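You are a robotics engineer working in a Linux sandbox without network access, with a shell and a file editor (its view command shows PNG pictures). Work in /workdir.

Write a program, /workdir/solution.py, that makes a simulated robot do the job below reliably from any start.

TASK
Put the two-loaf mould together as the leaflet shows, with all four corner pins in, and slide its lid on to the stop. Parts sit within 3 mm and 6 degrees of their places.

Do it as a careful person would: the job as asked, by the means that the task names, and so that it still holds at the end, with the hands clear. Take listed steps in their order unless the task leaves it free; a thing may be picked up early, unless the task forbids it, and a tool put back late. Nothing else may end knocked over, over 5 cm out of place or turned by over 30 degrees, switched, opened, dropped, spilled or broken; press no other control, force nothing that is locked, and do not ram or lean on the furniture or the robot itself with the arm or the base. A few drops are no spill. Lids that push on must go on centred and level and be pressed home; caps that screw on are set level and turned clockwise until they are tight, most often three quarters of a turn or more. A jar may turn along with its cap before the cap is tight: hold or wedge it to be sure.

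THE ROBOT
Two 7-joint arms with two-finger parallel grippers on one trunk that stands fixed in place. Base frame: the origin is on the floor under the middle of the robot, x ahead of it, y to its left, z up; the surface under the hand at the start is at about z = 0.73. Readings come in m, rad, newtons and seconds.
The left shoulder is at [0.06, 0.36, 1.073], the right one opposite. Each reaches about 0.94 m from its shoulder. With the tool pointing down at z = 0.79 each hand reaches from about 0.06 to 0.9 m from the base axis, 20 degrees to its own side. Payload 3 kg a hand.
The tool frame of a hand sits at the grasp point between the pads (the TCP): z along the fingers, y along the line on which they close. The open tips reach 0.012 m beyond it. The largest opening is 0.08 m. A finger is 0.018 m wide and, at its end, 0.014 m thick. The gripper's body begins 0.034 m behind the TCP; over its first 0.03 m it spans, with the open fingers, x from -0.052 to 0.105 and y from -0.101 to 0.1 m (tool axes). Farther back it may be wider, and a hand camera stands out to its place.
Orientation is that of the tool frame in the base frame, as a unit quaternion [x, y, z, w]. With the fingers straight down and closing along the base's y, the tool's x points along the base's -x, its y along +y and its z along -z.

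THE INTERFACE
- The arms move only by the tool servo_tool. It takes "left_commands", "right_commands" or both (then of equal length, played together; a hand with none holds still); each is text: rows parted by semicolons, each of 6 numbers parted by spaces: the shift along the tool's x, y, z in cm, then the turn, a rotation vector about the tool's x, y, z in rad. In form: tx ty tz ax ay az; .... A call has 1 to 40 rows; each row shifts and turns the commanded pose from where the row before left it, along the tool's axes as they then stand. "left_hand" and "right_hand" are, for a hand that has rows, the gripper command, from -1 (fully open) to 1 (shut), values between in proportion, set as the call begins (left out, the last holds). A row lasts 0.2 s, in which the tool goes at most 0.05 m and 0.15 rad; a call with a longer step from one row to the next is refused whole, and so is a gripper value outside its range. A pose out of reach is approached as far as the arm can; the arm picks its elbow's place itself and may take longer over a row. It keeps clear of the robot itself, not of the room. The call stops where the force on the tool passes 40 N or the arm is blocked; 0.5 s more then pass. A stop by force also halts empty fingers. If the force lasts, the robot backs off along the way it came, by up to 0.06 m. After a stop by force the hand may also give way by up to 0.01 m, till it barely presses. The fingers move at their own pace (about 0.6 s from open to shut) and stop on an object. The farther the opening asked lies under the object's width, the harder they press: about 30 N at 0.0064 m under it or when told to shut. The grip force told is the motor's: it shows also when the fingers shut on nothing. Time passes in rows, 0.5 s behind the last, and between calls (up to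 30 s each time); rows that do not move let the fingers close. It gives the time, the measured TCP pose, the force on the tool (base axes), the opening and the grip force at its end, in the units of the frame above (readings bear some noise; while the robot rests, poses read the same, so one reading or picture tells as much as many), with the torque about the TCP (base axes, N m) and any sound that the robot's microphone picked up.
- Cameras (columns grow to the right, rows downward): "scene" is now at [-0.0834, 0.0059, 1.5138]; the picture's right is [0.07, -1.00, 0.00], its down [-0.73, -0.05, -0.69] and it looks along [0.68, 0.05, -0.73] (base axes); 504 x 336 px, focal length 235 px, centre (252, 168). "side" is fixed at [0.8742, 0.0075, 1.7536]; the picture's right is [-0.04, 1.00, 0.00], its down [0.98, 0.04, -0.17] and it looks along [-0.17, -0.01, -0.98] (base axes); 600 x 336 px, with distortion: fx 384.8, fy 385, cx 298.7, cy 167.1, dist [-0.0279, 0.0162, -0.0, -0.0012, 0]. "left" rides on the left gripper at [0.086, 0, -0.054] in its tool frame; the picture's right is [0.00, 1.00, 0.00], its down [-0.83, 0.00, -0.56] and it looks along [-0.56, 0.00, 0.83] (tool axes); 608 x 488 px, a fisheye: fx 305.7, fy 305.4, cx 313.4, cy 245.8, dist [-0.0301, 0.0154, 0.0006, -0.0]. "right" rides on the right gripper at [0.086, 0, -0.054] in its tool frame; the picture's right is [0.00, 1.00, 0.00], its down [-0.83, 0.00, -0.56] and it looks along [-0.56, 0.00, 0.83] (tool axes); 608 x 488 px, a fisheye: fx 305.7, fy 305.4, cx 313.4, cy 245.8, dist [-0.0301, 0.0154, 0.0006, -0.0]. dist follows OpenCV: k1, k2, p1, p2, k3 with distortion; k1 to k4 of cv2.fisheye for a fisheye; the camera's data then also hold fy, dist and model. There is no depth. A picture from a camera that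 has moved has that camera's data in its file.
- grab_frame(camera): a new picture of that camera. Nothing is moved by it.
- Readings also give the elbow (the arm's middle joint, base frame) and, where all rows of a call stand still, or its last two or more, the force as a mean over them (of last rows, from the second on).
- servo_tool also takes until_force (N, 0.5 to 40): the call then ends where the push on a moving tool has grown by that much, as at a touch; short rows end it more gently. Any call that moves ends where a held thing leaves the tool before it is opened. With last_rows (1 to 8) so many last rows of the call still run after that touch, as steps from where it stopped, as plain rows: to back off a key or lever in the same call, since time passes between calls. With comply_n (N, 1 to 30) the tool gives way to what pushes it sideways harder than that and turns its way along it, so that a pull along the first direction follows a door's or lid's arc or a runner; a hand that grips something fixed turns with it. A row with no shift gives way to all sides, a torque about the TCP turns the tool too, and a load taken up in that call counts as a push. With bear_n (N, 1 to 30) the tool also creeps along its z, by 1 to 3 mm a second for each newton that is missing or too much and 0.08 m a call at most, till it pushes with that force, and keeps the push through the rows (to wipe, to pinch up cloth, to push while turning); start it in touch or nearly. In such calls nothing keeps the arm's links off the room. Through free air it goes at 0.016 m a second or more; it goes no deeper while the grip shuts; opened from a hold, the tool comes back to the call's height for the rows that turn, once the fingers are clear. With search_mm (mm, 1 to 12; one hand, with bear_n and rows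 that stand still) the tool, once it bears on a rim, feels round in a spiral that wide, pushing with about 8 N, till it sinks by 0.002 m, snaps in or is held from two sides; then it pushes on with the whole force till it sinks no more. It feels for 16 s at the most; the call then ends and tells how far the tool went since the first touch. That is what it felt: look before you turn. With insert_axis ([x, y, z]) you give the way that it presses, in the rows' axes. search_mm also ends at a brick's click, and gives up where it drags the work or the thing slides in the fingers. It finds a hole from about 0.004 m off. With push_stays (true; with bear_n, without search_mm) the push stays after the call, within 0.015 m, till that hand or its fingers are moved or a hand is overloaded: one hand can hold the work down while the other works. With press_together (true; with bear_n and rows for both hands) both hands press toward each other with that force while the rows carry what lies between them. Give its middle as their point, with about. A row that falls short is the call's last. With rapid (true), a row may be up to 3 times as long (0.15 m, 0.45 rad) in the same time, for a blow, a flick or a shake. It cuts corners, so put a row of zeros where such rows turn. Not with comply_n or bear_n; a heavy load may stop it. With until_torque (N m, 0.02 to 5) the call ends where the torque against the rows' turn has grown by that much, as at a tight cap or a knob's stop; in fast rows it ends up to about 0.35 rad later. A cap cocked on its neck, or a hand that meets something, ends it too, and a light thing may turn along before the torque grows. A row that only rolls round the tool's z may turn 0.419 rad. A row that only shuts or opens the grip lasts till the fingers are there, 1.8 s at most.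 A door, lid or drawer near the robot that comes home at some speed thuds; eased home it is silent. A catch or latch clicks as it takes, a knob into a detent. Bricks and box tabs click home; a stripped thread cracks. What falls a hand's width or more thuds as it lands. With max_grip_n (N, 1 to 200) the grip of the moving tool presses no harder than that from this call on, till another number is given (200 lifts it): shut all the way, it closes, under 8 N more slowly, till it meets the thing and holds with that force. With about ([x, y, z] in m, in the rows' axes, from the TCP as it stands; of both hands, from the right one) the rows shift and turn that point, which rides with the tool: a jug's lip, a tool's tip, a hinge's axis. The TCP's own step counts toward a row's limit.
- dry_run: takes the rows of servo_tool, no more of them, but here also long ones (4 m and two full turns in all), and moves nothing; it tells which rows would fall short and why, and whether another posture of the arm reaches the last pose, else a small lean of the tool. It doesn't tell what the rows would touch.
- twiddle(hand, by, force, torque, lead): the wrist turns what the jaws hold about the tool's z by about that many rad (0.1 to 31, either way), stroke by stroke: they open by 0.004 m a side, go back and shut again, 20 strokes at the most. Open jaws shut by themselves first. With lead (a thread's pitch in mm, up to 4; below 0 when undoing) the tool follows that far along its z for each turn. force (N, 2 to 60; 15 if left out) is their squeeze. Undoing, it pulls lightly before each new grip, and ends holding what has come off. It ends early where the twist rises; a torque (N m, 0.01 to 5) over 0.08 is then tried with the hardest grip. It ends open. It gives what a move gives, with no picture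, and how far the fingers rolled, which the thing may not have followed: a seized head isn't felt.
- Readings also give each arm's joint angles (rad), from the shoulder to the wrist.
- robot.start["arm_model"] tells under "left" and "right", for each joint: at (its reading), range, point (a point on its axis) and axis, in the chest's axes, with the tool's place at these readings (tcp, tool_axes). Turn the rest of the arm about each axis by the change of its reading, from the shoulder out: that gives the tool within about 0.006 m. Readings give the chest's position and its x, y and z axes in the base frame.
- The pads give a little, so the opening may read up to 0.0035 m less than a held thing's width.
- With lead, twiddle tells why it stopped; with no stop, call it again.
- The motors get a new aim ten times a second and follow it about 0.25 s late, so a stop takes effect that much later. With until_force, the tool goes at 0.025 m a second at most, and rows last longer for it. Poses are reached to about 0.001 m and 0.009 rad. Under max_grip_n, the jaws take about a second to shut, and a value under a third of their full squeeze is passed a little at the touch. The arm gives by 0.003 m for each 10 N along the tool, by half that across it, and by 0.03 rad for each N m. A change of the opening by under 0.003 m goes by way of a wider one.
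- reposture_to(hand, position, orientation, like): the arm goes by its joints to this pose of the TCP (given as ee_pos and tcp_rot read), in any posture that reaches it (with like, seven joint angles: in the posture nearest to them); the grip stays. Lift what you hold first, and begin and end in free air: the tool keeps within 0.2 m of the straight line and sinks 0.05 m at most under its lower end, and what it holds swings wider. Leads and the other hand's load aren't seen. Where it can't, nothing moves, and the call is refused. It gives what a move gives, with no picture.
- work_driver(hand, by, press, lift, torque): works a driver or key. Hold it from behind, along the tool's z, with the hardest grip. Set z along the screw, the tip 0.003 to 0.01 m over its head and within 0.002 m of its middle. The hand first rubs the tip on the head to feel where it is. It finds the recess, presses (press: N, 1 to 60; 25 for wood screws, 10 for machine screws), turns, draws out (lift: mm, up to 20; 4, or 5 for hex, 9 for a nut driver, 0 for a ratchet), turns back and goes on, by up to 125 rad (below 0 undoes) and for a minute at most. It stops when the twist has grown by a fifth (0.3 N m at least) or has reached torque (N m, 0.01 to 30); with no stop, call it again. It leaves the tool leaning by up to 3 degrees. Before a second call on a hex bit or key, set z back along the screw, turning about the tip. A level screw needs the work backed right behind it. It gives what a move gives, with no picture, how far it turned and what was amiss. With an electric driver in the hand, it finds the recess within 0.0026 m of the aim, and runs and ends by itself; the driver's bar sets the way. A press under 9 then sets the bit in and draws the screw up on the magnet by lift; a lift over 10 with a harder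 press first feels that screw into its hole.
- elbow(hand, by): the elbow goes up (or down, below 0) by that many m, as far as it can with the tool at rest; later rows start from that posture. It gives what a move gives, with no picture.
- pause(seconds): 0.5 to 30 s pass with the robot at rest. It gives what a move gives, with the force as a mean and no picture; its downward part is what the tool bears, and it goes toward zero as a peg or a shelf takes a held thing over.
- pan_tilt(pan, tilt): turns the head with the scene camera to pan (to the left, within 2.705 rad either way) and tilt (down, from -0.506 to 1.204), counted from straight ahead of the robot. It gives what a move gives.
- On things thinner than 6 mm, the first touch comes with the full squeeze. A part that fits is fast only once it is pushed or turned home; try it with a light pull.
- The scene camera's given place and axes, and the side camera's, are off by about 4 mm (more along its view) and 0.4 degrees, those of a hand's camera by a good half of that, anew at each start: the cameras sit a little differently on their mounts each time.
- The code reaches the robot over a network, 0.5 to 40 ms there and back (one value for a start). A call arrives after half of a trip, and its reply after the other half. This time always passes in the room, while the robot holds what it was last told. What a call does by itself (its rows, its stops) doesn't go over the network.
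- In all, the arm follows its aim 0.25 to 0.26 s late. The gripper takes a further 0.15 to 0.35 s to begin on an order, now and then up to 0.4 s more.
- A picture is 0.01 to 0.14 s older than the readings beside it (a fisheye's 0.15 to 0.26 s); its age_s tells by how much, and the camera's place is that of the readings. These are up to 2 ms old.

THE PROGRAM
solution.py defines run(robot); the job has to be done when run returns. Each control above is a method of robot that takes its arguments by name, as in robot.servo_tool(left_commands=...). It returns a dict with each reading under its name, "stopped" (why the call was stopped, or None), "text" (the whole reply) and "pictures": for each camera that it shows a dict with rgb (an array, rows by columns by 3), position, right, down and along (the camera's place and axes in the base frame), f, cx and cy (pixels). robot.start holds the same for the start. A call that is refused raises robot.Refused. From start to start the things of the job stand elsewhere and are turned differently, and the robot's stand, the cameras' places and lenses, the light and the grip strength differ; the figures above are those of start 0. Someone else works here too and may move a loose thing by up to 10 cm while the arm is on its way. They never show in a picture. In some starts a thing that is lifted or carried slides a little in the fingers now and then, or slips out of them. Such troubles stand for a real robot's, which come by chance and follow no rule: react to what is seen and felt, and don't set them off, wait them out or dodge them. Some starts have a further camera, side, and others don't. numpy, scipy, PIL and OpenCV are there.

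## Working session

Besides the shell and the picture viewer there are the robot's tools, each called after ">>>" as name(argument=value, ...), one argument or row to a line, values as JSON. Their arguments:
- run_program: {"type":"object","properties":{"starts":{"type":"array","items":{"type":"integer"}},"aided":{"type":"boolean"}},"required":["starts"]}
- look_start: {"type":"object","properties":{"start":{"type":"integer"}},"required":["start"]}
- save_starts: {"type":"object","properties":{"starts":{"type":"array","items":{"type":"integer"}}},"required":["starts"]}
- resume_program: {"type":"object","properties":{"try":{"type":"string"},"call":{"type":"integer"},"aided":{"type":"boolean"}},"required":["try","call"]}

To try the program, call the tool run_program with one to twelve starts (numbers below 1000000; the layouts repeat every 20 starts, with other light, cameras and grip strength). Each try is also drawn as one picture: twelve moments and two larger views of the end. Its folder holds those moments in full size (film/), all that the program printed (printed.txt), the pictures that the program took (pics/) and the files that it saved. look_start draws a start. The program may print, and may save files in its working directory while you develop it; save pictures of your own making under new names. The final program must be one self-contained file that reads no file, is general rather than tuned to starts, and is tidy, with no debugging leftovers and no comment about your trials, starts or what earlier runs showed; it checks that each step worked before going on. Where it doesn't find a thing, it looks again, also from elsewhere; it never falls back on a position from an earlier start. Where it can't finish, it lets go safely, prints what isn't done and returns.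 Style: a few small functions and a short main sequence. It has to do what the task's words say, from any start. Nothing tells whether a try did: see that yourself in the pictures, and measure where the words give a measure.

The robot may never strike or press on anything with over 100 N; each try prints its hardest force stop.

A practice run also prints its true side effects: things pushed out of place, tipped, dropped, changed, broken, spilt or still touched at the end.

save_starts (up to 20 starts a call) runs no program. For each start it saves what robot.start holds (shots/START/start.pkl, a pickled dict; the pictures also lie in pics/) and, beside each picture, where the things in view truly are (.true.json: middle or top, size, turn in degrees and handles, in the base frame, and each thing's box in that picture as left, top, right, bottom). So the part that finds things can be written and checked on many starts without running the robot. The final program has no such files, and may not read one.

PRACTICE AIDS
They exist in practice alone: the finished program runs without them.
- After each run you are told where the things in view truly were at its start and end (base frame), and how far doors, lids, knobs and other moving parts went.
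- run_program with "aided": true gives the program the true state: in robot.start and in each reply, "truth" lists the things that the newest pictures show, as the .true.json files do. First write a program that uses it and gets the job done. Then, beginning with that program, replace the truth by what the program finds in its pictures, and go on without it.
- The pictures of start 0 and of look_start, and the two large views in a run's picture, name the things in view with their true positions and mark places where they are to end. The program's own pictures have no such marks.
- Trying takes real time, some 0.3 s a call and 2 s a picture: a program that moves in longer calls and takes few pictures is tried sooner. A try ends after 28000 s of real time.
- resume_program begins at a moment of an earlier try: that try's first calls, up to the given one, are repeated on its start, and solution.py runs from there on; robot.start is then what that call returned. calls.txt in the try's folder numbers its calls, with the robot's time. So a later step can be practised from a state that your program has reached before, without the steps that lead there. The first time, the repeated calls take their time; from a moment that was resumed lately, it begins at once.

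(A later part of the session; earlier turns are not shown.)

```bash
cd /workdir && cat src/c_vision.py src/d_rig.py
```

```text
# ---------------------------------------------------------------- pictures

class Body:
    """A thing with its pose in the frame of what bears it: another body, a hand (by name) or the room (None)."""

    def __init__(self, name, shape=None, pose=None, bearer=None):
        self.name, self.shape, self.pose, self.bearer = name, shape, pose, bearer

    def place(self, tools=None):
        if self.bearer is None:
            return self.pose
        return (tools[self.bearer] if self.bearer in HANDS else self.bearer.place(tools)) @ self.pose

    def known(self):
        return self.bearer.known() if isinstance(self.bearer, Body) else self.pose is not None


def hand_boxes(opening):
    """The gripper in its upright frame: body, front block, wrist and fingers; the camera comes last."""
    gap = opening / 2
    return np.array([box(-33, 33, -103, 103, 34, 100), box(30, 53, -16, 16, 36, 80), box(-50, 50, -50, 50, 100, 260)]
                    + [box(-10, 10, s * (gap - 1), s * (gap + 16), -13, 10) for s in BOTH]
                    + [box(-12, 12, s * (gap + 8), s * (gap + 28), 10, 36) for s in BOTH]
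                    + [box(-106, -30, -14, 14, 42, 85)], float)


def blocked(boxes, eye, points):
    """Whether the boxes hide the points from the eye."""
    with np.errstate(divide='ignore', invalid='ignore'):
        t = (boxes[None] - eye) / (points - eye)[:, None, None]
    near, far = t.min(2).max(2), t.max(2).min(2)
    return ((near < far) & (far > 0) & (near < 1)).any(1)


def camera_pose(picture):
    pose = frame(*np.array(picture['position']) * 1000)
    pose[:3, :3] = Rotation.from_matrix(np.column_stack([picture[k] for k in ('right', 'down', 'along')])).as_matrix()
    return pose


class View:
    """A picture of a hand camera, with the state of the hands when it was taken."""

    def __init__(self, hand, picture, mount, tools, openings):
        self.hand, self.mount, self.tools, self.openings = hand, mount, tools, openings
        self.focal = np.array([picture['f'], picture['fy']])
        self.centre = np.array([picture['cx'], picture['cy']])
        self.dist = picture['dist']
        self.rgb = cv2.GaussianBlur(picture['rgb'].astype(np.float32), (0, 0), 0.7)

    @property
    def pose(self):
        return self.mount.place(self.tools)

    def project(self, points):
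        q = carry(inv(self.pose), points)
        radius = np.hypot(q[..., 0], q[..., 1]) + 1e-9
        angle = np.arctan2(radius, q[..., 2])
        square, (k1, k2, k3, k4) = angle * angle, self.dist
        bent = angle * (1 + square * (k1 + square * (k2 + square * (k3 + square * k4))))
        return q[..., :2] * (bent / radius)[..., None] * self.focal + self.centre

    def framed(self, pixels):
        size = np.array(self.rgb.shape[1::-1])
        return (((pixels > 5) & (pixels < size - 6)).all(-1)
                & (np.linalg.norm((pixels - self.centre) / self.focal, axis=-1) < 1.02))

    def sample(self, pixels):
        flat = pixels.reshape(len(pixels), -1, 2).astype(np.float32)
        return cv2.remap(self.rgb, flat, None, cv2.INTER_CUBIC).reshape(*pixels.shape[:-1], 3)

    def sees(self, points, bodies, anywhere=False):
        """Which points are hidden by no body and, unless anywhere, lie in the picture and behind no hand."""
        eye, seen = self.pose[:3, 3], points[:, 2] > TABLE - 1
        solids = [(b.place(self.tools), b.shape.boxes) for b in bodies if b.known()]
        if not anywhere:
            solids += [(self.tools[h], hand_boxes(self.openings[h])[:-1 if h == self.hand else None]) for h in HANDS]
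            seen &= self.framed(self.project(points))
        for pose, boxes in solids:
            seen[seen] = ~blocked(boxes, carry(inv(pose), eye), carry(inv(pose), points[seen]))
        return seen

    def edges(self, body, bodies, anywhere=False):
        """The body's edge samples that this picture shows."""
        pose, edges = body.place(self.tools), body.shape.edges
        if body.shape is PADS:
            return edges
        sight = carry(inv(pose), self.pose[:3, 3]) - edges[:, 0]
        sight /= np.linalg.norm(sight, axis=1)[:, None]
        faces = np.einsum('nki,ni->nk', edges[:, 2:4], sight)
        smooth = abs((edges[:, 2] * edges[:, 3]).sum(1) - 0.9) < 0.09
        facing = np.where(smooth, faces.prod(1) < 0, faces.max(1) > 0.05)
        across = abs((edges[:, 1] * sight).sum(1)) < 0.97
        lifted = edges[:, 0] + 1.2 * (edges[:, 2] + edges[:, 3] + edges[:, 4])
        return edges[facing & across & self.sees(carry(pose, lifted), bodies, anywhere)]

    def crossings(self, pose, edges):
        """Pixels of edge samples, their normals (a pixel or 0.5 mm long), and whether those point to a dark side."""
        points = carry(pose, edges[:, 0])
        pixels = self.project(points)
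        length = np.maximum(0.5 * self.focal[0] / np.linalg.norm(points - self.pose[:3, 3], axis=1), 1)
        along = self.project(carry(pose, edges[:, 0] + 0.1 * edges[:, 1])) - pixels
        normals = along[:, ::-1] * (-1, 1) / (np.linalg.norm(along, axis=1)[:, None] + 1e-9)
        dark = np.sign(((self.project(carry(pose, edges[:, 0] + 0.1 * edges[:, 4])) - pixels) * normals).sum(1))
        return pixels, normals * np.where(dark < 0, -length, length)[:, None], dark != 0

    def contrast(self, pixels, normals, dark, reach):
        """Offsets along the normals, and the picture's edge strength at each of them."""
        offsets = np.arange(-reach - 1, reach + 1.01, 0.5)
        line = pixels[:, None] + offsets[:, None] * normals[:, None]
        along = normals[:, None, ::-1] * (1, -1)
        colours = sum(self.sample(line + k * along) for k in (-1, 0, 1)) / 3
        drop = colours[:, :-2] - colours[:, 2:]
        strength = np.where(dark[:, None], np.maximum(drop.mean(2), 0), np.sqrt((drop ** 2).mean(2)))
        return offsets[1:-1], strength

    def match(self, pose, edges, reach):
        """For each edge sample the picture's edge nearby: its pixel, the normal and a weight."""
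        pixels, normals, dark = self.crossings(pose, edges)
        offsets, strength = self.contrast(pixels, normals, dark, reach)
        before, here, after = strength[:, :-2], strength[:, 1:-1], strength[:, 2:]
        merit = np.sqrt(here) * ((here >= before) & (here > after)) / (1 + (offsets[1:-1] / reach) ** 2)
        best = np.arange(len(pixels)), merit.argmax(1)
        before, here, after = before[best], here[best], after[best]
        fine = 0.25 * (after - before) / np.maximum(2 * here - before - after, 1e-6)
        weight = np.clip((here - 1.5) / 5, 0, 1) * (merit[best] > 0)
        pixels = pixels + (offsets[1:-1][best[1]] + np.clip(fine, -0.3, 0.3))[:, None] * normals
        return pixels, normals / (normals ** 2).sum(1)[:, None], weight


def fit(views, targets, bodies, slack, reaches=(5, 3, 2, 2)):
    """Moves the bodies (or camera mounts) in slack, each within its six tolerances, till the targets' edges lie on
    the pictures' edges. Returns the share of the lengthwise or other edges that then agree, whichever is less."""
    free = [(body, axis, value) for body, values in slack.items() for axis, value in enumerate(values) if value]
    origin = {body: body.pose for body in slack}
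    firmness = np.array([1 / value for _, _, value in free])
    x = np.zeros(len(free))

    def misses(x):
        steps = {body: np.zeros(6) for body in slack}
        for (body, axis, _), value in zip(free, x):
            steps[body][axis] = value
        for body, step in steps.items():
            body.pose = twist(step) @ origin[body] if body.bearer in HANDS else origin[body] @ twist(step)
        return np.concatenate([((view.project(carry(body.place(view.tools), edges[:, 0])) - pixels) * normals).sum(1)
                               for view, body, edges, pixels, normals, _ in matches])

    for reach in reaches:
        shown = [(view, body, view.edges(body, bodies)) for view in views for body in targets]
        matches = [(view, body, edges, *view.match(body.place(view.tools), edges, reach))
                   for view, body, edges in shown if len(edges)]
        if not matches:
            return 0.0
        weight = np.concatenate([match[-1] for match in matches])
        miss = misses(x)
        slope = np.array([(misses(x + 0.01 * e) - miss) / 0.01 for e in np.eye(len(x))]).reshape(len(x), len(miss)).T
        step = np.zeros(len(x))
        for scale in reach * np.array([1, 0.5, 0.35, 0.25, 0.25, 0.25]):
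            trust = slope.T * weight / (1 + ((miss + slope @ step) / scale) ** 2) ** 2
            step = np.linalg.solve(trust @ slope + np.diag(firmness ** 2), -trust @ miss - firmness ** 2 * x)
        x = x + step
        miss = misses(x)
    agrees = (abs(miss) < 1.2) & (weight > 0.1)
    main = inv(targets[0].place(views[0].tools))
    along = np.concatenate([edges[:, 1] @ (main @ body.place(view.tools))[0, :3] for view, body, edges, *_ in matches])
    lengthwise, overall = abs(along) > 0.9, min(agrees.sum() / max(len(miss), 30), 0.6)
    return min((agrees[kind].sum() + 5 * overall) / (kind.sum() + 5) for kind in (lengthwise, ~lengthwise))


def grain(view, xs, ys, z):
    """The picture's edges as if they lay level at height z: per cell, their direction with the angle doubled."""
    pixels = view.project(np.stack(np.broadcast_arrays(xs[:, None], ys[None], z), -1))
    flat = np.log(np.maximum(view.sample(pixels), 0) + 25)
    gx, gy = (cv2.Sobel(flat, -1, *axis) / 8 for axis in ((0, 1), (1, 0)))
    field = np.stack([(gx * gx - gy * gy).mean(2), (2 * gx * gy).mean(2)], -1)
    field /= ((gx * gx + gy * gy).mean(2) + 0.025 ** 2)[..., None]
    return cv2.GaussianBlur(field * view.framed(pixels)[..., None], (0, 0), 0.7)


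def sweep(view, body, group, area, poses, count=4, cell=3.0):
    """The likeliest places of a body with all it bears, turned as in one of the poses, anywhere in the area."""
    (x0, x1, y0, y1), margin = area, 56
    xs, ys = (np.arange(low - margin * cell, high + margin * cell, cell) for low, high in ((x0, x1), (y0, y1)))
    size, fields, found, before = (len(xs) - 2 * margin, len(ys) - 2 * margin), {}, [], body.pose
    for pose in poses:
        middle = np.array([(x0 + x1) / 2, (y0 + y1) / 2, 0])
        body.pose = shifted(pose, middle)
        total, samples = np.zeros(size, np.float32), 0
        for member in group:
            place, edges = member.place(), view.edges(member, group, anywhere=True)
            along = edges[:, 1] @ place[:3, :3].T
            level = np.flatnonzero(abs(along[:, 2]) < 0.3)[::max(len(edges) // 80, 1)]
            for (x, y, z), (u, v, _) in zip(carry(place, edges[level, 0]) - middle, along[level]):
                z = 4 * round(z / 4)
                if z not in fields:
                    fields[z] = np.moveaxis(grain(view, xs, ys, z), -1, 0).astype(np.float32, order='C')
                i, j = margin + round(x / cell), margin + round(y / cell)
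                window = fields[z][:, i:i + size[0], j:j + size[1]]
                total += np.float32(v * v - u * u) * window[0] - np.float32(2 * u * v) * window[1]
            samples += len(level)
        i, j = np.unravel_index(total.argmax(), size)
        found.append((total[i, j] / max(samples, 1), shifted(pose, (x0 + i * cell, y0 + j * cell, 0))))
    body.pose, best = before, []
    for _, pose in sorted(found, key=lambda entry: -entry[0]):
        if all(np.linalg.norm(untwist(inv(other) @ pose)) > 8 for other in best):
            best.append(pose)
    return best[:count]


# ---------------------------------------------------------------- the robot

FLIP = np.diag([-1.0, 1.0, -1.0, 1.0])       # from a hand's upright frame (z up, camera at -x) to its tool frame
WRIST_MIDDLE = {'left': -70, 'right': 60}    # the yaw in the middle of each wrist's range
SHOULDERS = {'left': (60, 360, 1073), 'right': (60, -360, 1073)}
PARKED = {'left': frame(470, 400, 990), 'right': frame(470, -420, 990)}


def hand_at(x, y, z, yaw=0.0, lean=0.0):
    """A pose of a hand whose fingers point down, or by lean away from its camera."""
    return frame(x, y, z, yaw, -lean)


def coordinates(hand, pose):
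    """Place and angles of a hand, with the yaw counted within the range of its wrist."""
    yaw, pitch, roll = Rotation.from_matrix(pose[:3, :3]).as_euler('ZYX', degrees=True)
    return np.r_[pose[:3, 3], WRIST_MIDDLE[hand] + wrap(yaw - WRIST_MIDDLE[hand]), pitch, roll]


def row(start, end):
    """The servo row that leads from one pose of a hand to another."""
    step = untwist(FLIP @ inv(start) @ end @ FLIP)
    return ' '.join(f'{value:.5f}' for value in (*step[:3] / 10, *np.radians(step[3:])))


def overreach(hand, pose):
    """How much farther than the arm comfortably stretches its wrist would be from the shoulder."""
    x, y, z = carry(inv(pose), SHOULDERS[hand])
    return np.hypot(np.hypot(x, y) - 88, z - 210) - 707


class Rig:
    """The robot: moves its hands to poses, keeps the readings and takes pictures."""

    def __init__(self, robot):
        self.robot, self.state = robot, robot.start
        self.aim = self.tools()
        self.mounts = {hand: Body('camera', None, inv(self.aim[hand]) @ camera_pose(self.state['pictures'][hand]), hand)
                       for hand in HANDS}
        self.settled = True

    def tool(self, hand):
        pose = frame(*np.array(self.state[hand + '_ee_pos']) * 1000)
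        pose[:3, :3] = Rotation.from_quat(self.state[hand + '_tcp_rot']).as_matrix()
        return pose @ FLIP

    def tools(self):
        return {hand: self.tool(hand) for hand in HANDS}

    def opening(self, hand):
        return self.state[hand + '_width'] * 1000

    def force(self, hand):
        return np.array(self.state[hand + '_wrist_force'])

    def holds(self, hand, width):
        return abs(self.opening(hand) - width) < 2.5 and self.state[hand + '_grasp_force'] > 8

    def settle(self):
        if not self.settled:
            self.state, self.settled = self.robot.pause(seconds=0.8), True

    def look(self, hand):
        self.settle()
        picture = self.robot.grab_frame(camera=hand)['pictures'][hand]
        return View(hand, picture, self.mounts[hand], self.tools(), {h: self.opening(h) for h in HANDS})

    def move(self, hand, *goals, step=46.0, opening=None, rest=0, **options):
        """Leads the aim through the goals in rows of at most step mm. False if the robot stopped on the way."""
        path = [self.aim[hand]]
        for goal in goals:
            start, end = coordinates(hand, path[-1]), coordinates(hand, goal)
            count = int(max(np.linalg.norm((end - start)[:3]) / step, np.linalg.norm((end - start)[3:]) / 8.2)) + 1
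            path += [frame(*c) for c in np.linspace(start, end, count + 1)[1:]]
        path += [path[-1]] * rest
        if opening is not None:
            options[hand + '_hand'] = 1 - opening / 40
        self.settled = False
        for first in range(0, len(path) - 1, 40):
            piece = path[first:first + 41]
            options[hand + '_commands'] = ';'.join(map(row, piece, piece[1:]))
            self.state = self.robot.servo_tool(**options)
            astray = self.state['stopped'] or distance(self.tool(hand), piece[-1]) > 12
            self.aim[hand] = self.tool(hand) if astray else piece[-1]
            if self.state['stopped']:
                return False
        return True

    def travel(self, hand, *goals, **options):
        """A long move through free air, after which the aim is reckoned anew from where the hand is."""
        arrived = self.move(hand, *goals, **options)
        self.aim[hand] = self.tool(hand)
        return arrived

    def home_in(self, hand, goal):
        """A short move that is corrected till the friction of the joints leaves no error worth the name."""
        tips = np.array([(-50, 0, -50), (50, 0, -50)])
        for attempt in range(5):
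            if not self.move(hand, goal, step=5, **({} if attempt else {'until_force': 12})):
                return False
            miss = inv(goal) @ self.tool(hand)
            if (abs(carry(miss, tips) - tips) < (0.7, 0.7, 1.2)).all():
                break
            self.aim[hand] = goal @ twist(0.6 * untwist(miss))
        return True

    def grip(self, hand, opening, **options):
        return self.move(hand, opening=opening, rest=1, **options)
```

```bash
cd /workdir && cat src/e_bench.py src/f_job.py
```

```text
# ---------------------------------------------------------------- the things on the table

ON_TABLE = (15, 15, 0, 0, 0, 8)              # tolerances of a fit: shifts along and turns about a thing's own axes
PLAY = (0.4, 0.3, 0, 0.4, 0, 0.15)
IN_HOLDER = (1.5, 1, 1, 0.7, 0.7, 0.5)
GRIPPED = (1, 0.4, 0.3, 0.2, 0.15, 0.5)      # these three along and about the hand's axes
SLID = (2, 0.4, 3, 0.2, 0.2, 0.5)
SLID_AND_TURNED = (4, 0.4, 4, 0.2, 3, 0.5)
FOUND = 0.55                                 # the share of agreeing edges above which a fit is believed
FOUND_AGAIN = 0.35                           # the same for a thing that was seen there a moment ago


class Trouble(Exception):
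    """A step did not work out."""


def require(condition, otherwise):
    if not condition:
        raise Trouble(otherwise)


class Seat(Body):
    """A place for a part on a bearer, with the poses by which the part nears it; it is looked at from the first."""

    def __init__(self, bearer, pose, *ways):
        super().__init__('seat', None, pose, bearer)
        self.ways = ways


class Part(Body):
    """A part of the mould: its places in the holder and in the mould, and how it is gripped."""

    def __init__(self, name, shape, home, seat, hand, grasp, width, opening):
        super().__init__(name, shape, home.pose, home.bearer)
        self.home, self.seat = home, seat
        self.hand, self.grasp, self.width, self.opening = hand, grasp, width, opening

    def in_place(self):
        return self.pose is self.seat.pose


def kit(base, rack, block):
    """The parts in the order of the leaflet."""
    tongue, shank = (frame(0, 0, 28), frame(0, 0, 15)), (frame(0, 0, 60), frame(0, 0, 41))
    between_sides = (frame(0, 15, 95, 15), frame(0, 15, 74, 15), frame(0, 15, 63, 15), frame(0, 15, 62),
                     frame(0, 2, 45), frame(0, 2, 16), frame(0, 0, 13))
    sides = [Part(name, SIDE, Seat(rack, frame(0, y, 15.6), *tongue),
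                  Seat(base, frame(yaw=yaw) @ frame(0, -44), *tongue),
                  'left', frame(0, 2.5, 58, yaw), width=9, opening=30)
             for name, y, yaw in (('near side', 56, 0), ('far side', 12, 180))]
    ends = [Part(name, END, Seat(rack, frame(94 * s, -40, 15.6), *tongue),
                 Seat(base, frame(100 * s, 0, 0, 90 * s), *between_sides),
                 'left', frame(x, 0, 43, 180), width=4, opening=20)
            for name, s, x in (('left end', -1, 0), ('right end', 1, -18))]
    pins = [Part(f'pin {k + 1}', PIN, Seat(block, frame(45 * k - 67.5, 0, 45), *shank),
                 Seat(base, frame(117.2 * s, 34 * t, 28, 180), *shank),
                 'right', frame(0, 0, 17), width=15.6, opening=32)
            for k, (s, t) in enumerate([(-1, 1), (-1, -1), (1, 1), (1, -1)])]
    divider = Part('divider', DIVIDER, Seat(rack, frame(0, -45, 5), *tongue),
                   Seat(base, frame(yaw=90), frame(0, 0, 105), frame(0, 0, 73)),
                   'left', frame(0, 0, 43), width=4, opening=32)
    lid = Part('lid', LID, Seat(None, None, frame(0, 0, 45)),
               Seat(base, frame(0, 0, 70), frame(220, 0, 22), frame(220, 0, 5.3)),
               'right', frame(0, 0, 19.5, -90), width=44, opening=62)
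    return [*sides, *ends, *pins, divider, lid]


class Bench:
    """The robot and what it knows of the things on the table."""

    def __init__(self, robot):
        self.rig = Rig(robot)
        self.base, self.rack, self.block = Body('base', BASE), Body('rack', RACK), Body('pin holder', BLOCK)
        self.parts = kit(self.base, self.rack, self.block)
        self.lid = self.parts[-1]
        self.bodies = [self.base, self.rack, self.block, *self.parts]

    def group(self, *bearers):
        """The bodies with all that they bear."""
        return [body for body in self.bodies if body in bearers or body.bearer in bearers]

    def refine(self, view, body, slack=ON_TABLE, reaches=(5, 3, 2, 2)):
        """Fits a body to the picture, with what it bears free within its play. Returns the share of agreeing edges."""
        borne = {part: part.pose for part in self.parts if part.bearer is body}
        share = fit([view], [body, *borne], self.bodies, {body: slack} | {part: PLAY for part in borne}, reaches)
        for part, pose in borne.items():
            part.pose = pose
        return share

    def fits(self, view, body, poses, slack):
        """The shares and poses of fits that begin at these poses."""
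        before, tried = body.pose, []
        for body.pose in poses:
            tried.append((self.refine(view, body, slack), body.pose))
        body.pose = before
        return tried

    def inspect(self, view, part):
        """Measures how a held part lies in the fingers, where it may have slid or turned."""
        def merit(entry):
            slip = untwist(entry[1] @ inv(part.pose))
            return entry[0] - 0.012 * min(np.linalg.norm(slip[:3]), 6) - 0.03 * min(abs(slip[4]), 6)

        overlap = carry(part.pose, part.shape.top * UP)[2] + 12
        tried = self.fits(view, part, [part.pose], GRIPPED)
        tried += self.fits(view, part, [part.pose @ frame(0, 0, -z) for z in np.arange(-3, overlap, 3)], SLID)
        if max(share for share, _ in tried) < 0.7:
            turns = (-4, 0, 4) if part.shape is SIDE else (-12, -6, 0, 6, 12)
            slips = [frame(0, 0, z, 0, turn) @ part.pose for z in (0, -6) for turn in turns]
            tried += self.fits(view, part, slips, SLID_AND_TURNED)
        share, pose = max(tried, key=merit)
        if share > 0.5:
            part.pose = pose

    def sight(self, view, part, seat):
        """Looks for a part in a seat, where it may also stand proud or lean, and notes how. False if it is not seen."""
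        part.pose, part.bearer = seat.pose, seat.bearer
        for z, roll in ((0, 0), (5, 0), (10, 0), (0, 8), (0, -8), (0, 5), (0, -5)):
            (share, pose), = self.fits(view, part, [seat.pose @ frame(0, 0, z, roll=roll)], IN_HOLDER)
            off = untwist(inv(seat.pose) @ pose)
            if share > 0.5:
                if abs(off[:3]).max() > 2.2 or abs(off[3:]).max() > 3:
                    part.pose = pose
                return True
        part.pose, part.bearer = part.home.pose, part.home.bearer
        return False

    def search(self, view, body, around, span):
        """Looks for a thing on the table within span of a pose and 45 degrees of its turn. True if it is found."""
        x, y, z = around[:3, 3]
        area = max(x - span, 560), x + span, max(y - span, -385), y + span
        turns = [frame(0, 0, z, yaw_of(around) + turn) for turn in np.arange(-45, 46, 2.5)]
        places = sweep(view, body, self.group(body), area, turns)
        share, pose = max(self.fits(view, body, places, ON_TABLE), key=lambda entry: entry[0])
        if share > FOUND:
            body.pose = pose
        return share > FOUND

    def spot(self, view, body, bar=FOUND):
        """Brings the pose of a thing on the table up to date. False if the picture does not show it."""
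        before = body.pose
        if self.refine(view, body, reaches=(8, 5, 3, 2)) > bar:
            return True
        body.pose = before
        return self.search(view, body, before, 120)
# ---------------------------------------------------------------- getting about and finding things

TRAVEL = 910.0      # the height of the fingers at which what they carry clears everything


def aloft(pose):
    return shifted(pose, max(TRAVEL - pose[2, 3], 0) * UP)


def hop(rig, hand, goal, **options):
    """Goes up, over and, ready to stop at a touch, down to the goal."""
    here = rig.aim[hand]
    near = distance(goal, here, level=True) < 12 and abs(wrap(yaw_of(goal) - yaw_of(here))) < 18
    arrived = near or rig.travel(hand, aloft(here), aloft(goal), **options)
    if arrived and (near or goal[2, 3] < TRAVEL):
        arrived = rig.move(hand, goal, step=5, until_force=12, **options)
    require(arrived, f'the {hand} hand was stopped on its way')


def rise(rig, hand, by):
    rig.travel(hand, shifted(rig.aim[hand], by * UP), step=12)


def park(rig, hand):
    if distance(rig.tool(hand), PARKED[hand]) > 20:
        hop(rig, hand, PARKED[hand])


def overlook(rig, hand, place, **options):
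    """Pictures of a place on the table from well above it, from one vantage point after another."""
    for dx, dy in ((-70, 0), (-140, 70), (-140, -70)):
        hop(rig, hand, hand_at(np.clip(place[0, 3] + dx, 520, 700), place[1, 3] + dy, 980), **options)
        yield rig.look(hand)


def survey(bench, hand, y, things):
    """Finds the things (given with their height and rough turn) around y, and how the hand's camera sits."""
    mount, pads, views = bench.rig.mounts[hand], Body('pads', PADS, np.eye(4), hand), []
    for view in overlook(bench.rig, hand, frame(760, y), opening=80):
        views.append(view)
        fit(views, [pads], [], {mount: (3, 3, 3, 0.05, 0.05, 0.05)}, (10, 7, 5, 3, 2))
        missing = [thing.name for thing, (z, yaw) in things.items()
                   if not thing.known() and not bench.search(view, thing, frame(760, y, TABLE + z, yaw), 200)]
        if not missing:
            slack = {mount: (1, 1, 1, 0.15, 0.15, 0.15)} | {thing: ON_TABLE for thing in things}
            fit(views, [pads, *bench.group(*things)], bench.bodies, slack, (4, 3, 2))
            return
    raise Trouble(f'the {missing[0]} was not found')


def locate(bench, hand, thing, bar=FOUND):
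    """Measures where a thing is now, from further up if the hand does not see it from where it is."""
    view = bench.rig.look(hand)
    if bench.spot(view, thing, bar):
        return view
    for view in overlook(bench.rig, hand, thing.pose):
        if bench.search(view, thing, thing.pose, 230):
            return view
    raise Trouble(f'the {thing.name} was not found')


def close_in(bench, hand, thing, goal, **options):
    """Brings the hand to goal(), a pose reckoned from the thing, till a picture from there confirms that pose."""
    for bar in (FOUND, FOUND_AGAIN, FOUND_AGAIN, FOUND_AGAIN):
        hop(bench.rig, hand, goal(), **options)
        view = locate(bench, hand, thing, bar)
        if distance(goal(), bench.rig.tool(hand)) < 8:
            return view
    raise Trouble(f'the {hand} hand did not get to the {thing.name}')


# ---------------------------------------------------------------- handling parts

def leaning(hand, part, upright, places):
    """The grasp with the least lean at which the hand reaches the part at all the places, its body clear of it."""
    grasps = [shifted(upright, max(part.shape.top - 27 + 0.4 * abs(lean) - upright[2, 3], 0) * UP)
              @ hand_at(0, 0, 0, 0, lean) for lean in sorted(range(-26, 27, 2), key=abs)]
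    return min(grasps, key=lambda grasp: max(0, *(overreach(hand, place @ grasp) for place in places)))


def hover(bench, hand, part, upright, destination):
    """Brings the open fingers over a part. Returns the picture from there and the grasp to take it with."""
    def grasp():
        return leaning(hand, part, upright, [part.place(), destination])

    def above():
        return shifted(part.place() @ grasp(), 60 * UP)

    view = close_in(bench, hand, part.bearer or part, above, opening=part.opening)
    return view, grasp()


def pick(bench, hand, part, upright, destination):
    """Takes a part from where it stands, with a grasp that also reaches its destination."""
    _, grasp = hover(bench, hand, part, upright, destination)
    rig, goal = bench.rig, part.place() @ grasp
    require(rig.home_in(hand, shifted(goal, 30 * UP)) and rig.move(hand, goal, step=5, until_force=8),
            f'the fingers met something on their way to the {part.name}')
    require(any(rig.grip(hand, 0, max_grip_n=100) for _ in range(3)) and rig.holds(hand, part.width),
            f'the {part.name} was missed')
    off = untwist(inv(goal) @ rig.tool(hand)) * ((0, 0, 1, 0, 0, 0) if part.shape is PIN else (1, 0, 1, 0, 1, 0))
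    part.pose, part.bearer = inv(grasp @ twist(off)), hand
    require(rig.move(hand, aloft(rig.aim[hand]), step=11) and rig.holds(hand, part.width),
            f'the {part.name} did not come along')


def let_go(rig, part, seat):
    hand, part.pose, part.bearer = part.bearer, seat.pose, seat.bearer
    rig.grip(hand, part.opening)
    rise(rig, hand, 60)


def tool_for(part, seat, way):
    """The pose of the hand at which the part that it holds is this far from the seat."""
    return seat.place() @ way @ inv(part.pose)


def lead(rig, part, seat, *ways, **options):
    """Moves the held part through poses reckoned from the seat. Returns how far from the seat it ends, in x, y, z."""
    rig.move(part.bearer, *[tool_for(part, seat, way) for way in ways], **options)
    require(rig.holds(part.bearer, part.width), f'the {part.name} slipped out')
    return (inv(seat.place()) @ part.place(rig.tools()))[:3, 3]


def hold_over(bench, part, seat):
    """Brings the carried part to the start of its way into the seat, and measures both of them in one picture."""
    rig, hand = bench.rig, part.bearer
    view = close_in(bench, hand, seat.bearer, lambda: tool_for(part, seat, seat.ways[0]))
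    require(rig.holds(hand, part.width), f'the {part.name} slipped out')
    bench.inspect(view, part)
    require(rig.home_in(hand, tool_for(part, seat, seat.ways[1])), f'the {part.name} met something above its place')


def push_in(rig, part, seat):
    """Lowers the part into the seat, and stirs it with a light push where it lands on a rim."""
    if seat.ways[2:]:
        lead(rig, part, seat, *seat.ways[2:], step=5, until_force=15)
        require(not rig.state['stopped'] and rig.home_in(part.bearer, tool_for(part, seat, seat.ways[-1])),
                f'the {part.name} caught on its way down')
    for low_enough, radius in ((1.5, 2), (5, 3.5), (8, None)):
        height = lead(rig, part, seat, frame(0, 0, -3), step=3, until_force=20)[2]
        if height < -1.5:
            height = lead(rig, part, seat, frame(0, 0, height - 8), step=2, until_force=10)[2]
            require(rig.state['stopped'] or rig.force(part.bearer)[2] > 2, f'the {part.name} met no floor')
        if height < low_enough:
            return
        if radius:
            circle = [frame(radius * np.cos(a), radius * np.sin(a), height - 3) for a in np.arange(13) * np.pi / 6]
            lead(rig, part, seat, frame(0, 0, height - 3), *circle, frame(0, 0, height - 3), until_force=20)
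    raise Trouble(f'the {part.name} did not go in')


def slide_on(rig, lid, seat):
    """Feels for the ends of the lips with the lid's hooks, sinks the lid onto the walls and slides it to its stop."""
    def to(x, y, z, **options):
        return lead(rig, lid, seat, frame(x, y, z), **options)

    start, _, height = seat.ways[1][:3, 3]
    for y in (0, 1.5, -1.5, 0, 3, -3):
        rig.home_in(lid.bearer, tool_for(lid, seat, frame(start - 6, y, height)))
        x = to(198, y, height, step=1.2, until_force=3)[0] + 1.5
        to(x, y, height)
        z = to(x, y, -3, step=1, until_force=2.5)[2] + 0.3
        to(x, y, z)
        if to(185, y, z, step=2, until_force=5)[0] < 192:
            if any(to(-6, y, z + 0.7, step=5, until_force=9)[0] < 2 for _ in range(3)):
                return
        to(start - 6, y, z, step=5)
    raise Trouble('the lid did not slide on')


def find_part(bench, hand, part):
    """Looks for a part that is not in the fingers: in its seat if the hand is over that, and where it came from."""
    over_seat = distance(part.seat.place(), bench.rig.tool(hand), level=True) < 60
    for seat in (part.seat, part.home) if over_seat else (part.home,):
        part.pose, part.bearer = seat.pose, seat.bearer
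        if seat.bearer is None:
            return locate(bench, hand, part)
        view, _ = hover(bench, hand, part, part.grasp, seat.place())
        if bench.sight(view, part, seat):
            return
    views = overlook(bench.rig, hand, part.home.place())
    require(any(bench.spot(view, part.home.bearer) and bench.sight(view, part, part.home) for view in views),
            f'the {part.name} is lost')


def recover(bench, hand, part):
    """Gets the hand clear after a step went wrong, and finds the part again if it is not held."""
    rig = bench.rig
    if part.bearer == hand and rig.holds(hand, part.width):
        return rise(rig, hand, 50)
    rig.grip(hand, part.opening)
    rise(rig, hand, 40)
    find_part(bench, hand, part)


def persist(step, remedy):
    """Repeats a step, with the remedy in between, till it works."""
    for _ in range(5):
        try:
            return step()
        except Trouble:
            remedy()
    return step()


def set_down(bench, part):
    """Puts a held part into its holder or onto its place on the table, and lets go once it rests there."""
    rig, home = bench.rig, part.home
    hop(rig, part.bearer, tool_for(part, home, home.ways[0]))
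    if home.bearer:
        with suppress(Trouble):
            hold_over(bench, part, home)
            push_in(rig, part, home)
    offset = lead(rig, part, home, frame(0, 0, -8), step=4, until_force=8)
    require(np.linalg.norm(offset) < 45, f'the {part.name} could not be set down')
    let_go(rig, part, home)


# ---------------------------------------------------------------- the job

def corners(body):
    low, high = body.shape.boxes[0]
    return carry(body.pose, [(x, y, 0) for x in (low[0], high[0]) for y in (low[1], high[1])])


def draw_base(bench, goal):
    """Hooks the tips of the open fingers into the base's near slot and tows it to the goal, or beside that."""
    def hook(y, z):
        return hand_at(0, y, z, 90, 15)

    rig, base = bench.rig, bench.base
    close_in(bench, 'right', base, lambda: base.pose @ hook(-30, 60), opening=60)
    require(rig.home_in('right', base.pose @ hook(-30, 24)), 'the fingers met something above the base')
    rig.move('right', base.pose @ hook(-30, 8), step=4, until_force=6)
    z = rig.tool('right')[2, 3] - base.pose[2, 3]
    require(10.5 < z < 18, 'the fingers did not land on the base')
    rig.move('right', base.pose @ hook(-30, z - 5), base.pose @ hook(-43, z - 6), step=4)
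    way = (goal - base.pose)[:3, 3]
    way[1] = np.clip(way[1], -0.4 * abs(way[0]), 0.4 * abs(way[0]))
    end = frame(*base.pose[:3, 3] + way, yaw_of(goal))
    rig.move('right', end @ hook(-43, z - 6), step=12)
    rig.move('right', end @ hook(-41, z + 6), end @ hook(-43, z + 60), step=25)
    base.pose = end
    locate(bench, 'right', base)
    require(abs(base.pose - end)[0, 3] < 12 and abs(yaw_of(inv(end) @ base.pose)) < 5,
            'the base could not be drawn within reach')


def working_place(bench):
    """Where both hands reach all of the base: near the front of the table, between the rack and the pin holder."""
    left, right = corners(bench.rack)[:, 1].min() - 131, corners(bench.block)[:, 1].max() + 131
    return frame(632, max(min(left - 22, -30), min((left + right) / 2, right + 22)), TABLE + 16, -90)


def make_room(bench):
    """Swaps the places of the lid and the base, whose far slot the hands do not reach where it lies."""
    def hold_lid_aside():
        if lid.bearer is None:
            pick(bench, 'left', lid, lid.grasp @ frame(yaw=180), target @ behind)
        hop(rig, 'left', frame(660, 230, 870, -90) @ inv(lid.pose))
        require(rig.holds('left', lid.width), 'the lid slipped out')

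    def lay_lid_behind():
        if lid.bearer is None:
            hold_lid_aside()
        set_down(bench, lid)
        locate(bench, 'left', lid)
        require(distance(lid.pose, lid.home.pose) < 12, 'the lid does not lie behind the base')

    rig, lid, target, behind = bench.rig, bench.lid, working_place(bench), frame(0, 130, -8)
    lid.home.pose = lid.pose
    persist(hold_lid_aside, lambda: recover(bench, 'left', lid))
    persist(lambda: draw_base(bench, target), lambda: rise(rig, 'right', 30))
    park(rig, 'right')
    lid.home.pose = bench.base.pose @ behind
    persist(lay_lid_behind, lambda: recover(bench, 'left', lid))


def install(bench, part):
    """Takes a part to its seat in the mould, till a picture shows it there."""
    def attempt():
        if part.in_place():
            return
        if part.bearer != part.hand:
            pick(bench, part.hand, part, part.grasp, part.seat.place())
        hold_over(bench, part, part.seat)
        (slide_on if part is bench.lid else push_in)(bench.rig, part, part.seat)
        let_go(bench.rig, part, part.seat)
        bench.sight(locate(bench, part.hand, bench.base), part, part.seat)
        require(part.in_place(), f'the {part.name} does not sit in its place')

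    park(bench.rig, HANDS[part.hand == 'left'])
    persist(attempt, lambda: recover(bench, part.hand, part))


def withdraw(bench):
    """Takes the hands away from the work, an empty one first; the other puts back what it still holds."""
    rig = bench.rig
    held = {part.bearer: part for part in bench.parts if part.bearer in HANDS and rig.holds(part.bearer, part.width)}
    for hand in sorted(HANDS, key=lambda hand: hand in held):
        with suppress(Trouble, rig.robot.Refused):
            if hand in held:
                set_down(bench, held[hand])
            park(rig, hand)


def run(robot):
    bench = Bench(robot)
    try:
        survey(bench, 'right', -170, {bench.base: (16, -90), bench.lid: (8, -90), bench.block: (0, 0)})
        park(bench.rig, 'right')
        survey(bench, 'left', 140, {bench.rack: (0, 0)})
        make_room(bench)
        for part in bench.parts:
            install(bench, part)
    except (Trouble, robot.Refused) as trouble:
        print(f'Stopped: {trouble}. Not in place:', ', '.join(p.name for p in bench.parts if not p.in_place()))
    withdraw(bench)
```

```bash
cd /workdir && rm -f h1.pkl h2.pkl h3.pkl && cat sub.py build.sh hooks.py mkstate.py dev.py ev.sh && cat exp.py | head -50
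```

```text
def sub(f,a,b):
    f={'a':'src/a_geom.py','b':'src/b_shapes.py','c':'src/c_vision.py','d':'src/d_rig.py','e':'src/e_bench.py','f':'src/f_job.py'}.get(f,f)
    s=open(f).read();assert s.count(a)==1,(f,a,s.count(a));open(f,'w').write(s.replace(a,b))
#!/bin/bash
# build.sh [final|dev|exp]
cd /workdir
case $1 in
final) cat src/*.py > solution.py;;
exp) cat src/*.py state.py exp.py hooks.py > solution.py;;
*) cat src/*.py hooks.py > solution.py;;
esac
python3 -m py_compile solution.py


# ---- dev-only logging
import pickle as _pk, os as _os, time as _tm, traceback as _tb
_SHOTS=[];_B=[None];_N=[0];_T0=_tm.time();_TRUE={}
def _truth(t):
    if not t: return
    t=t['things'] if isinstance(t,dict) else t
    for x in t:
        p=np.array(x['centre'])*1000;L=_TRUE.setdefault(x['name'],[])
        if not any(np.linalg.norm(p-q)<2.5 and abs(wrap(x['yaw']-y))<2 and abs(x['tilt']-tl)<2 for q,y,tl in L):
            if _N[0]>7 or L and x['name'].split()[-1] in('base','lid','holder'): print(f"      TRUE {x['name']} {p} yaw {x['yaw']} tilt {x['tilt']}")
            L.append((p,x['yaw'],x['tilt']))
def _wrap():
    mv,lk,bi,sp=Rig.move,Rig.look,Bench.__init__,Bench.spot
    def init(s,r): bi(s,r);_B[0]=s
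    def move(s,h,*g,**k):
        ok=mv(s,h,*g,**k);r=s.state
        c=coordinates(h,s.tool(h));e=c-coordinates(h,g[-1] if g else s.aim[h])
        f=lambda a,n=1:' '.join(f'{v:.{n}f}' for v in a)
        snd=[l[:100] for l in r['text'].split('\n') if 'sound' in l or 'hear' in l]
        st=(r['stopped'] or '').replace('the force on the tool changed by as much as was asked','touch').split('; the commanded pose')[0][:200]
        print(f"  #{_N[0]} t{r['t']:.0f}/{_tm.time()-_T0:.0f} {h[0]} [{f(c)}] e[{f(e[:3])}|{f(e[3:])}] F[{f(s.force(h))}] T[{f(r[h+'_wrist_torque'],2)}] w{s.opening(h):.1f} g{r[h+'_grasp_force']:.0f}",st,*snd)
        return ok
    def look(s,h):
        s.settle();rb=s.robot;got={}
        class P:
            def __getattr__(_,n): return getattr(rb,n)
            def grab_frame(_,**k): got['r']=rb.grab_frame(**k);return got['r']
        s.robot=P()
        try: v=lk(s,h)
        finally: s.robot=rb
        v.index=len(_SHOTS);v.truth=got['r'].get('truth')
        _SHOTS.append(dict(cam=h,call=_N[0],pic=got['r']['pictures'][h],truth=v.truth,mount=s.mounts[h].pose.copy(),
            world=[(b.name,b.pose,getattr(b.bearer,'name',b.bearer)) for b in _B[0].bodies],r={k:x for k,x in s.state.items() if k not in('pictures','arm_model')}))
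        print(f'  shot {v.index} {h} #{_N[0]}');_truth(v.truth)
        return v
    rf,ins=Bench.refine,Bench.inspect
    def refine(s,v,b,*a,**k):
        p=b.pose;q=rf(s,v,b,*a,**k);print(f'    refine {b.name} {q:.2f}',untwist(inv(p)@b.pose),'->',untwist(b.pose)[[0,1,5]] if b.bearer is None else '');return q
    def inspect(s,v,b):
        p=b.pose;r=ins(s,v,b);d=untwist(b.pose@inv(p));print('  HELD' if np.abs(d).max()<2.5 else '  !SLID',b.name,d);return r
    Rig.move,Rig.look,Bench.__init__,Bench.refine,Bench.inspect=move,look,init,refine,inspect
    def ti(s,*a): Exception.__init__(s,*a);print('  !TROUBLE',*a)
    Trouble.__init__=ti
    G=globals()
    def traced(n,show):
        f=G[n]
        def g(*a,**k):
            if not show: print('==',n,*[x.name for x in a if isinstance(x,Body)])
            r=f(*a,**k)
            if show: print('  ',n,show(r,*a))
            return r
        G[n]=g
    for n in ('install','survey','make_room','recover','withdraw'): traced(n,None)
    traced('lead',lambda r,*a:r)
    sg=Bench.sight
    def sight(s,v,p,seat):
        r=sg(s,v,p,seat);print('   sight',p.name,('ok' if p.pose is seat.pose else '!PROUD') if r else '!NO');return r
    Bench.sight=sight
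class _Count:
    def __init__(s,r): s._r=r;s.start=r.start;s.Refused=r.Refused
    def __getattr__(s,n):
        f=getattr(s._r,n)
        def g(**k): _N[0]+=1;return f(**k)
        return g
_wrap()
_run=run
def run(robot):
    np.set_printoptions(precision=2,suppress=True,linewidth=170)
    try: _run(_Count(robot))
    except Exception:
        print('EXC',_tb.format_exc())
        for h in HANDS:
            if _B[0].rig.tool(h)[2,3]<950: _B[0].rig.look(h)
    finally:
        _pk.dump(_SHOTS,open('shots.pkl','wb'))
        print('\n'*3+' '*2500)
"""mkstate.py run shot -> state.py (dev only)"""
from dev import *
S=shots(sys.argv[1]);i=int(sys.argv[2]);s=S[i]
M={}
for t in S[:i+1]: M[t['cam']]=t['mount'].tolist()
for t in S[i+1:]: M.setdefault(t['cam'],t['mount'].tolist())
W=[(n,None if p is None else p.tolist(),b) for n,p,b in s['world']]
open('state.py','w').write(f'''
_M={M!r}
_W={W!r}
def restore(robot):
    robot.start=dict(robot.start,pictures={{h:robot.grab_frame(camera=h)['pictures'][h] for h in HANDS}})
    b=Bench(robot);by={{x.name:x for x in b.bodies}}
    for n,p,br in _W: by[n].pose=None if p is None else np.array(p);by[n].bearer=by.get(br,br)
    for h in _M: b.rig.mounts[h].pose=np.array(_M[h])
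    return b
''')
print('call',s['call'])
import pickle,glob,sys,time
import numpy as np
np.set_printoptions(precision=2,suppress=True,linewidth=170)
for f in sorted(glob.glob('/workdir/src/*.py')): exec(compile(open(f).read(),f,'exec'))
from mont import mont
def tools_of(r):
    T={}
    for h in HANDS:
        T[h]=frame(*np.array(r[h+'_ee_pos'])*1000);T[h][:3,:3]=Rotation.from_quat(r[h+'_tcp_rot']).as_matrix()@np.diag([-1,1,-1])
    return T,{h:r[h+'_width']*1000 for h in HANDS}
def load_views(run):
    S=pickle.load(open(f'/workdir/runs/{run}/shots.pkl','rb'))
    N=frame(-85.8,0,54.2);N[:3,:3]=[[0,.8271,.5621],[1,0,0],[0,.5621,-.8271]];M={h:Body(h,None,N.copy(),h) for h in HANDS}
    return S,M,[View(s['cam'],s['pic'],M[s['cam']],*tools_of(s['r'])) if s['cam'] in HANDS else None for s in S]
def overlay(v,targets,bodies,scale=1.6,gain=1.8,mag=6):
    im=cv2.resize(np.clip(v.rgb*gain,0,255).astype('u1'),None,fx=scale,fy=scale,interpolation=cv2.INTER_CUBIC)
    for b in targets:
        e=v.edges(b,bodies)
        if not len(e):continue
        P=b.place(v.tools);u=v.project(carry(P,e[:,0]));q,n,w=v.match(P,e,2)
        for a,c,k in zip(u,q,w):
            f=lambda p:tuple(((p+.5)*scale*16).astype(int).tolist())
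            if k>0.1: cv2.line(im,f(a),f(a+(c-a)*mag),(255,0,0),1,cv2.LINE_AA,4)
            cv2.circle(im,f(a),14,(0,255,0) if k>0.1 else (255,0,255),-1,cv2.LINE_AA,4)
    return im
def desc(b): return np.r_[b.pose[:3,3],Rotation.from_matrix(b.pose[:3,:3]).as_euler('ZYX',degrees=True)]
def ortho(v,T,u,w,ur,wr,s,gain=1.5,grid=5):
    a=np.arange(ur[0],ur[1],1/s);b=np.arange(wr[1],wr[0],-1/s)
    p=a[None,:,None]*np.array(u)+b[:,None,None]*np.array(w)
    im=np.clip(v.sample(v.project(carry(T,p)))*gain,0,255).astype('u1').copy()
    for x in range(int(np.ceil(ur[0]/grid))*grid,int(ur[1]),grid):
        cv2.putText(im,str(x),(int((x-ur[0])*s),10),0,.35,(255,255,0))
        for y in range(int(np.ceil(wr[0]/grid))*grid,int(wr[1]),grid): cv2.circle(im,(int((x-ur[0])*s),int((wr[1]-y)*s)),1,(0,255,0),-1)
    for y in range(int(np.ceil(wr[0]/grid))*grid,int(wr[1]),grid): cv2.putText(im,str(y),(0,int((wr[1]-y)*s)),0,.35,(255,255,0))
    return im
class _R: 
    def __init__(s,r,p): s.start=dict(r,pictures={h:p for h in HANDS})
def bench_at(S,i):
    """the Bench as it was when shot i was taken, and that view"""
    s=S[i];b=Bench(_R(s['r'],s['pic']));by={x.name:x for x in b.bodies}
    for n,p,br in s['world']: by[n].pose=p;by[n].bearer=by.get(br,br)
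    b.rig.mounts[s['cam']].pose=s['mount'] if np.linalg.norm(s['mount'][:3,3])>50 else inv(tools_of(s['r'])[0][s['cam']])@camera_pose(s['pic'])@s['mount']
    return b,View(s['cam'],s['pic'],b.rig.mounts[s['cam']],*tools_of(s['r']))
def shots(run): return pickle.load(open(glob.glob(f'/workdir/runs/{run}*/shots.pkl')[0],'rb'))
KIND={'side':'long mould side','end':'short mould end','pin':'brass corner pin','divider':'copper divider','lid':'black sliding lid','base':'black mould base','rack':'slotted holder','holder':'pin holder'}
MID={'side':(0,5.15,30),'end':(0,-13,29.5),'pin':(0,0,-4),'divider':(0,0,34),'lid':(0,0,9),'base':(0,0,-8),'rack':(0,0,15),'holder':(0,0,22)}
def kind(b): return [w for w in b.name.split() if w in KIND][-1] if not b.name.startswith('pin ') or 'holder' in b.name else 'pin'
def true_of(s,b,tools):
    t=s['truth']
    if not t: return None
    t=t['things'] if isinstance(t,dict) else t
    k=kind(b);c=carry(b.place(tools),MID[k])
    L=[x for x in t if x['name']==KIND[k]]
    if not L: return None
    x=min(L,key=lambda x:np.linalg.norm(np.array(x['centre'])*1000-c))
    return np.array(x['centre'])*1000-c,x
#!/bin/bash
# ev.sh run: notable events per start
for d in runs/$1*; do echo "--- $d $(grep -c '^== install' $d/printed.txt) installs, $(grep '^  #' $d/printed.txt | tail -1 | cut -d' ' -f3,4)"; grep -n -E '!|EXC|Error|Trouble|Stopped:|sound|hear' $d/printed.txt | cut -c1-190 | head -${2:-14}; done

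def run(robot):
    b=Bench(robot);rig=b.rig;h='left'
    hop(rig,'right',PARKED['right'])
    survey(b,h,140,{b.rack:(0,0)})
    parts=[b.parts[2],b.parts[8]];n=0
    for k in range(16):
        if not parts: break
        p=parts[k%len(parts)];g=p.grasp.copy();g[2,3]=44
        close_in(b,h,b.rack,lambda:shifted(p.place()@g,60*UP),opening=20) if k<2 else hop(rig,h,shifted(p.place()@g,45*UP))
        goal=p.place()@g
        rig.home_in(h,shifted(goal,42*UP));rig.move(h,goal,step=8);rig.grip(h,0,max_grip_n=100)
        p.pose,p.bearer=inv(g),h;out=[]
        for z in ((45,110) if k%4<2 else (8,16,24,32,45,70,110)):
            rig.move(h,shifted(goal,z*UP),step=11);out.append(f'{z}:{rig.opening(h):.1f}')
            if not rig.holds(h,4): break
        if rig.holds(h,4):
            rig.move(h,shifted(goal,(0,-150,110)),shifted(goal,40*UP));out.append(f'carry:{rig.opening(h):.1f}')
        print('RES',k,p.name,*out,rig.state['stopped'])
        if rig.holds(h,4):
            hold_over(b,p,p.home);push_in(rig,p,p.home);let_go(b,p,p.home.pose,b.rack)
        else:
            rig.grip(h,20);p.pose,p.bearer=p.home.pose,b.rack
            hop(rig,h,shifted(goal,70*UP))
            ok=sits_in(b,locate(b,h,b.rack),p,p.home);print('RES   back in the slot',ok)
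            if not ok:
                parts.remove(p)
                for v in overlook(rig,h,p.place(),opening=80): pass
```

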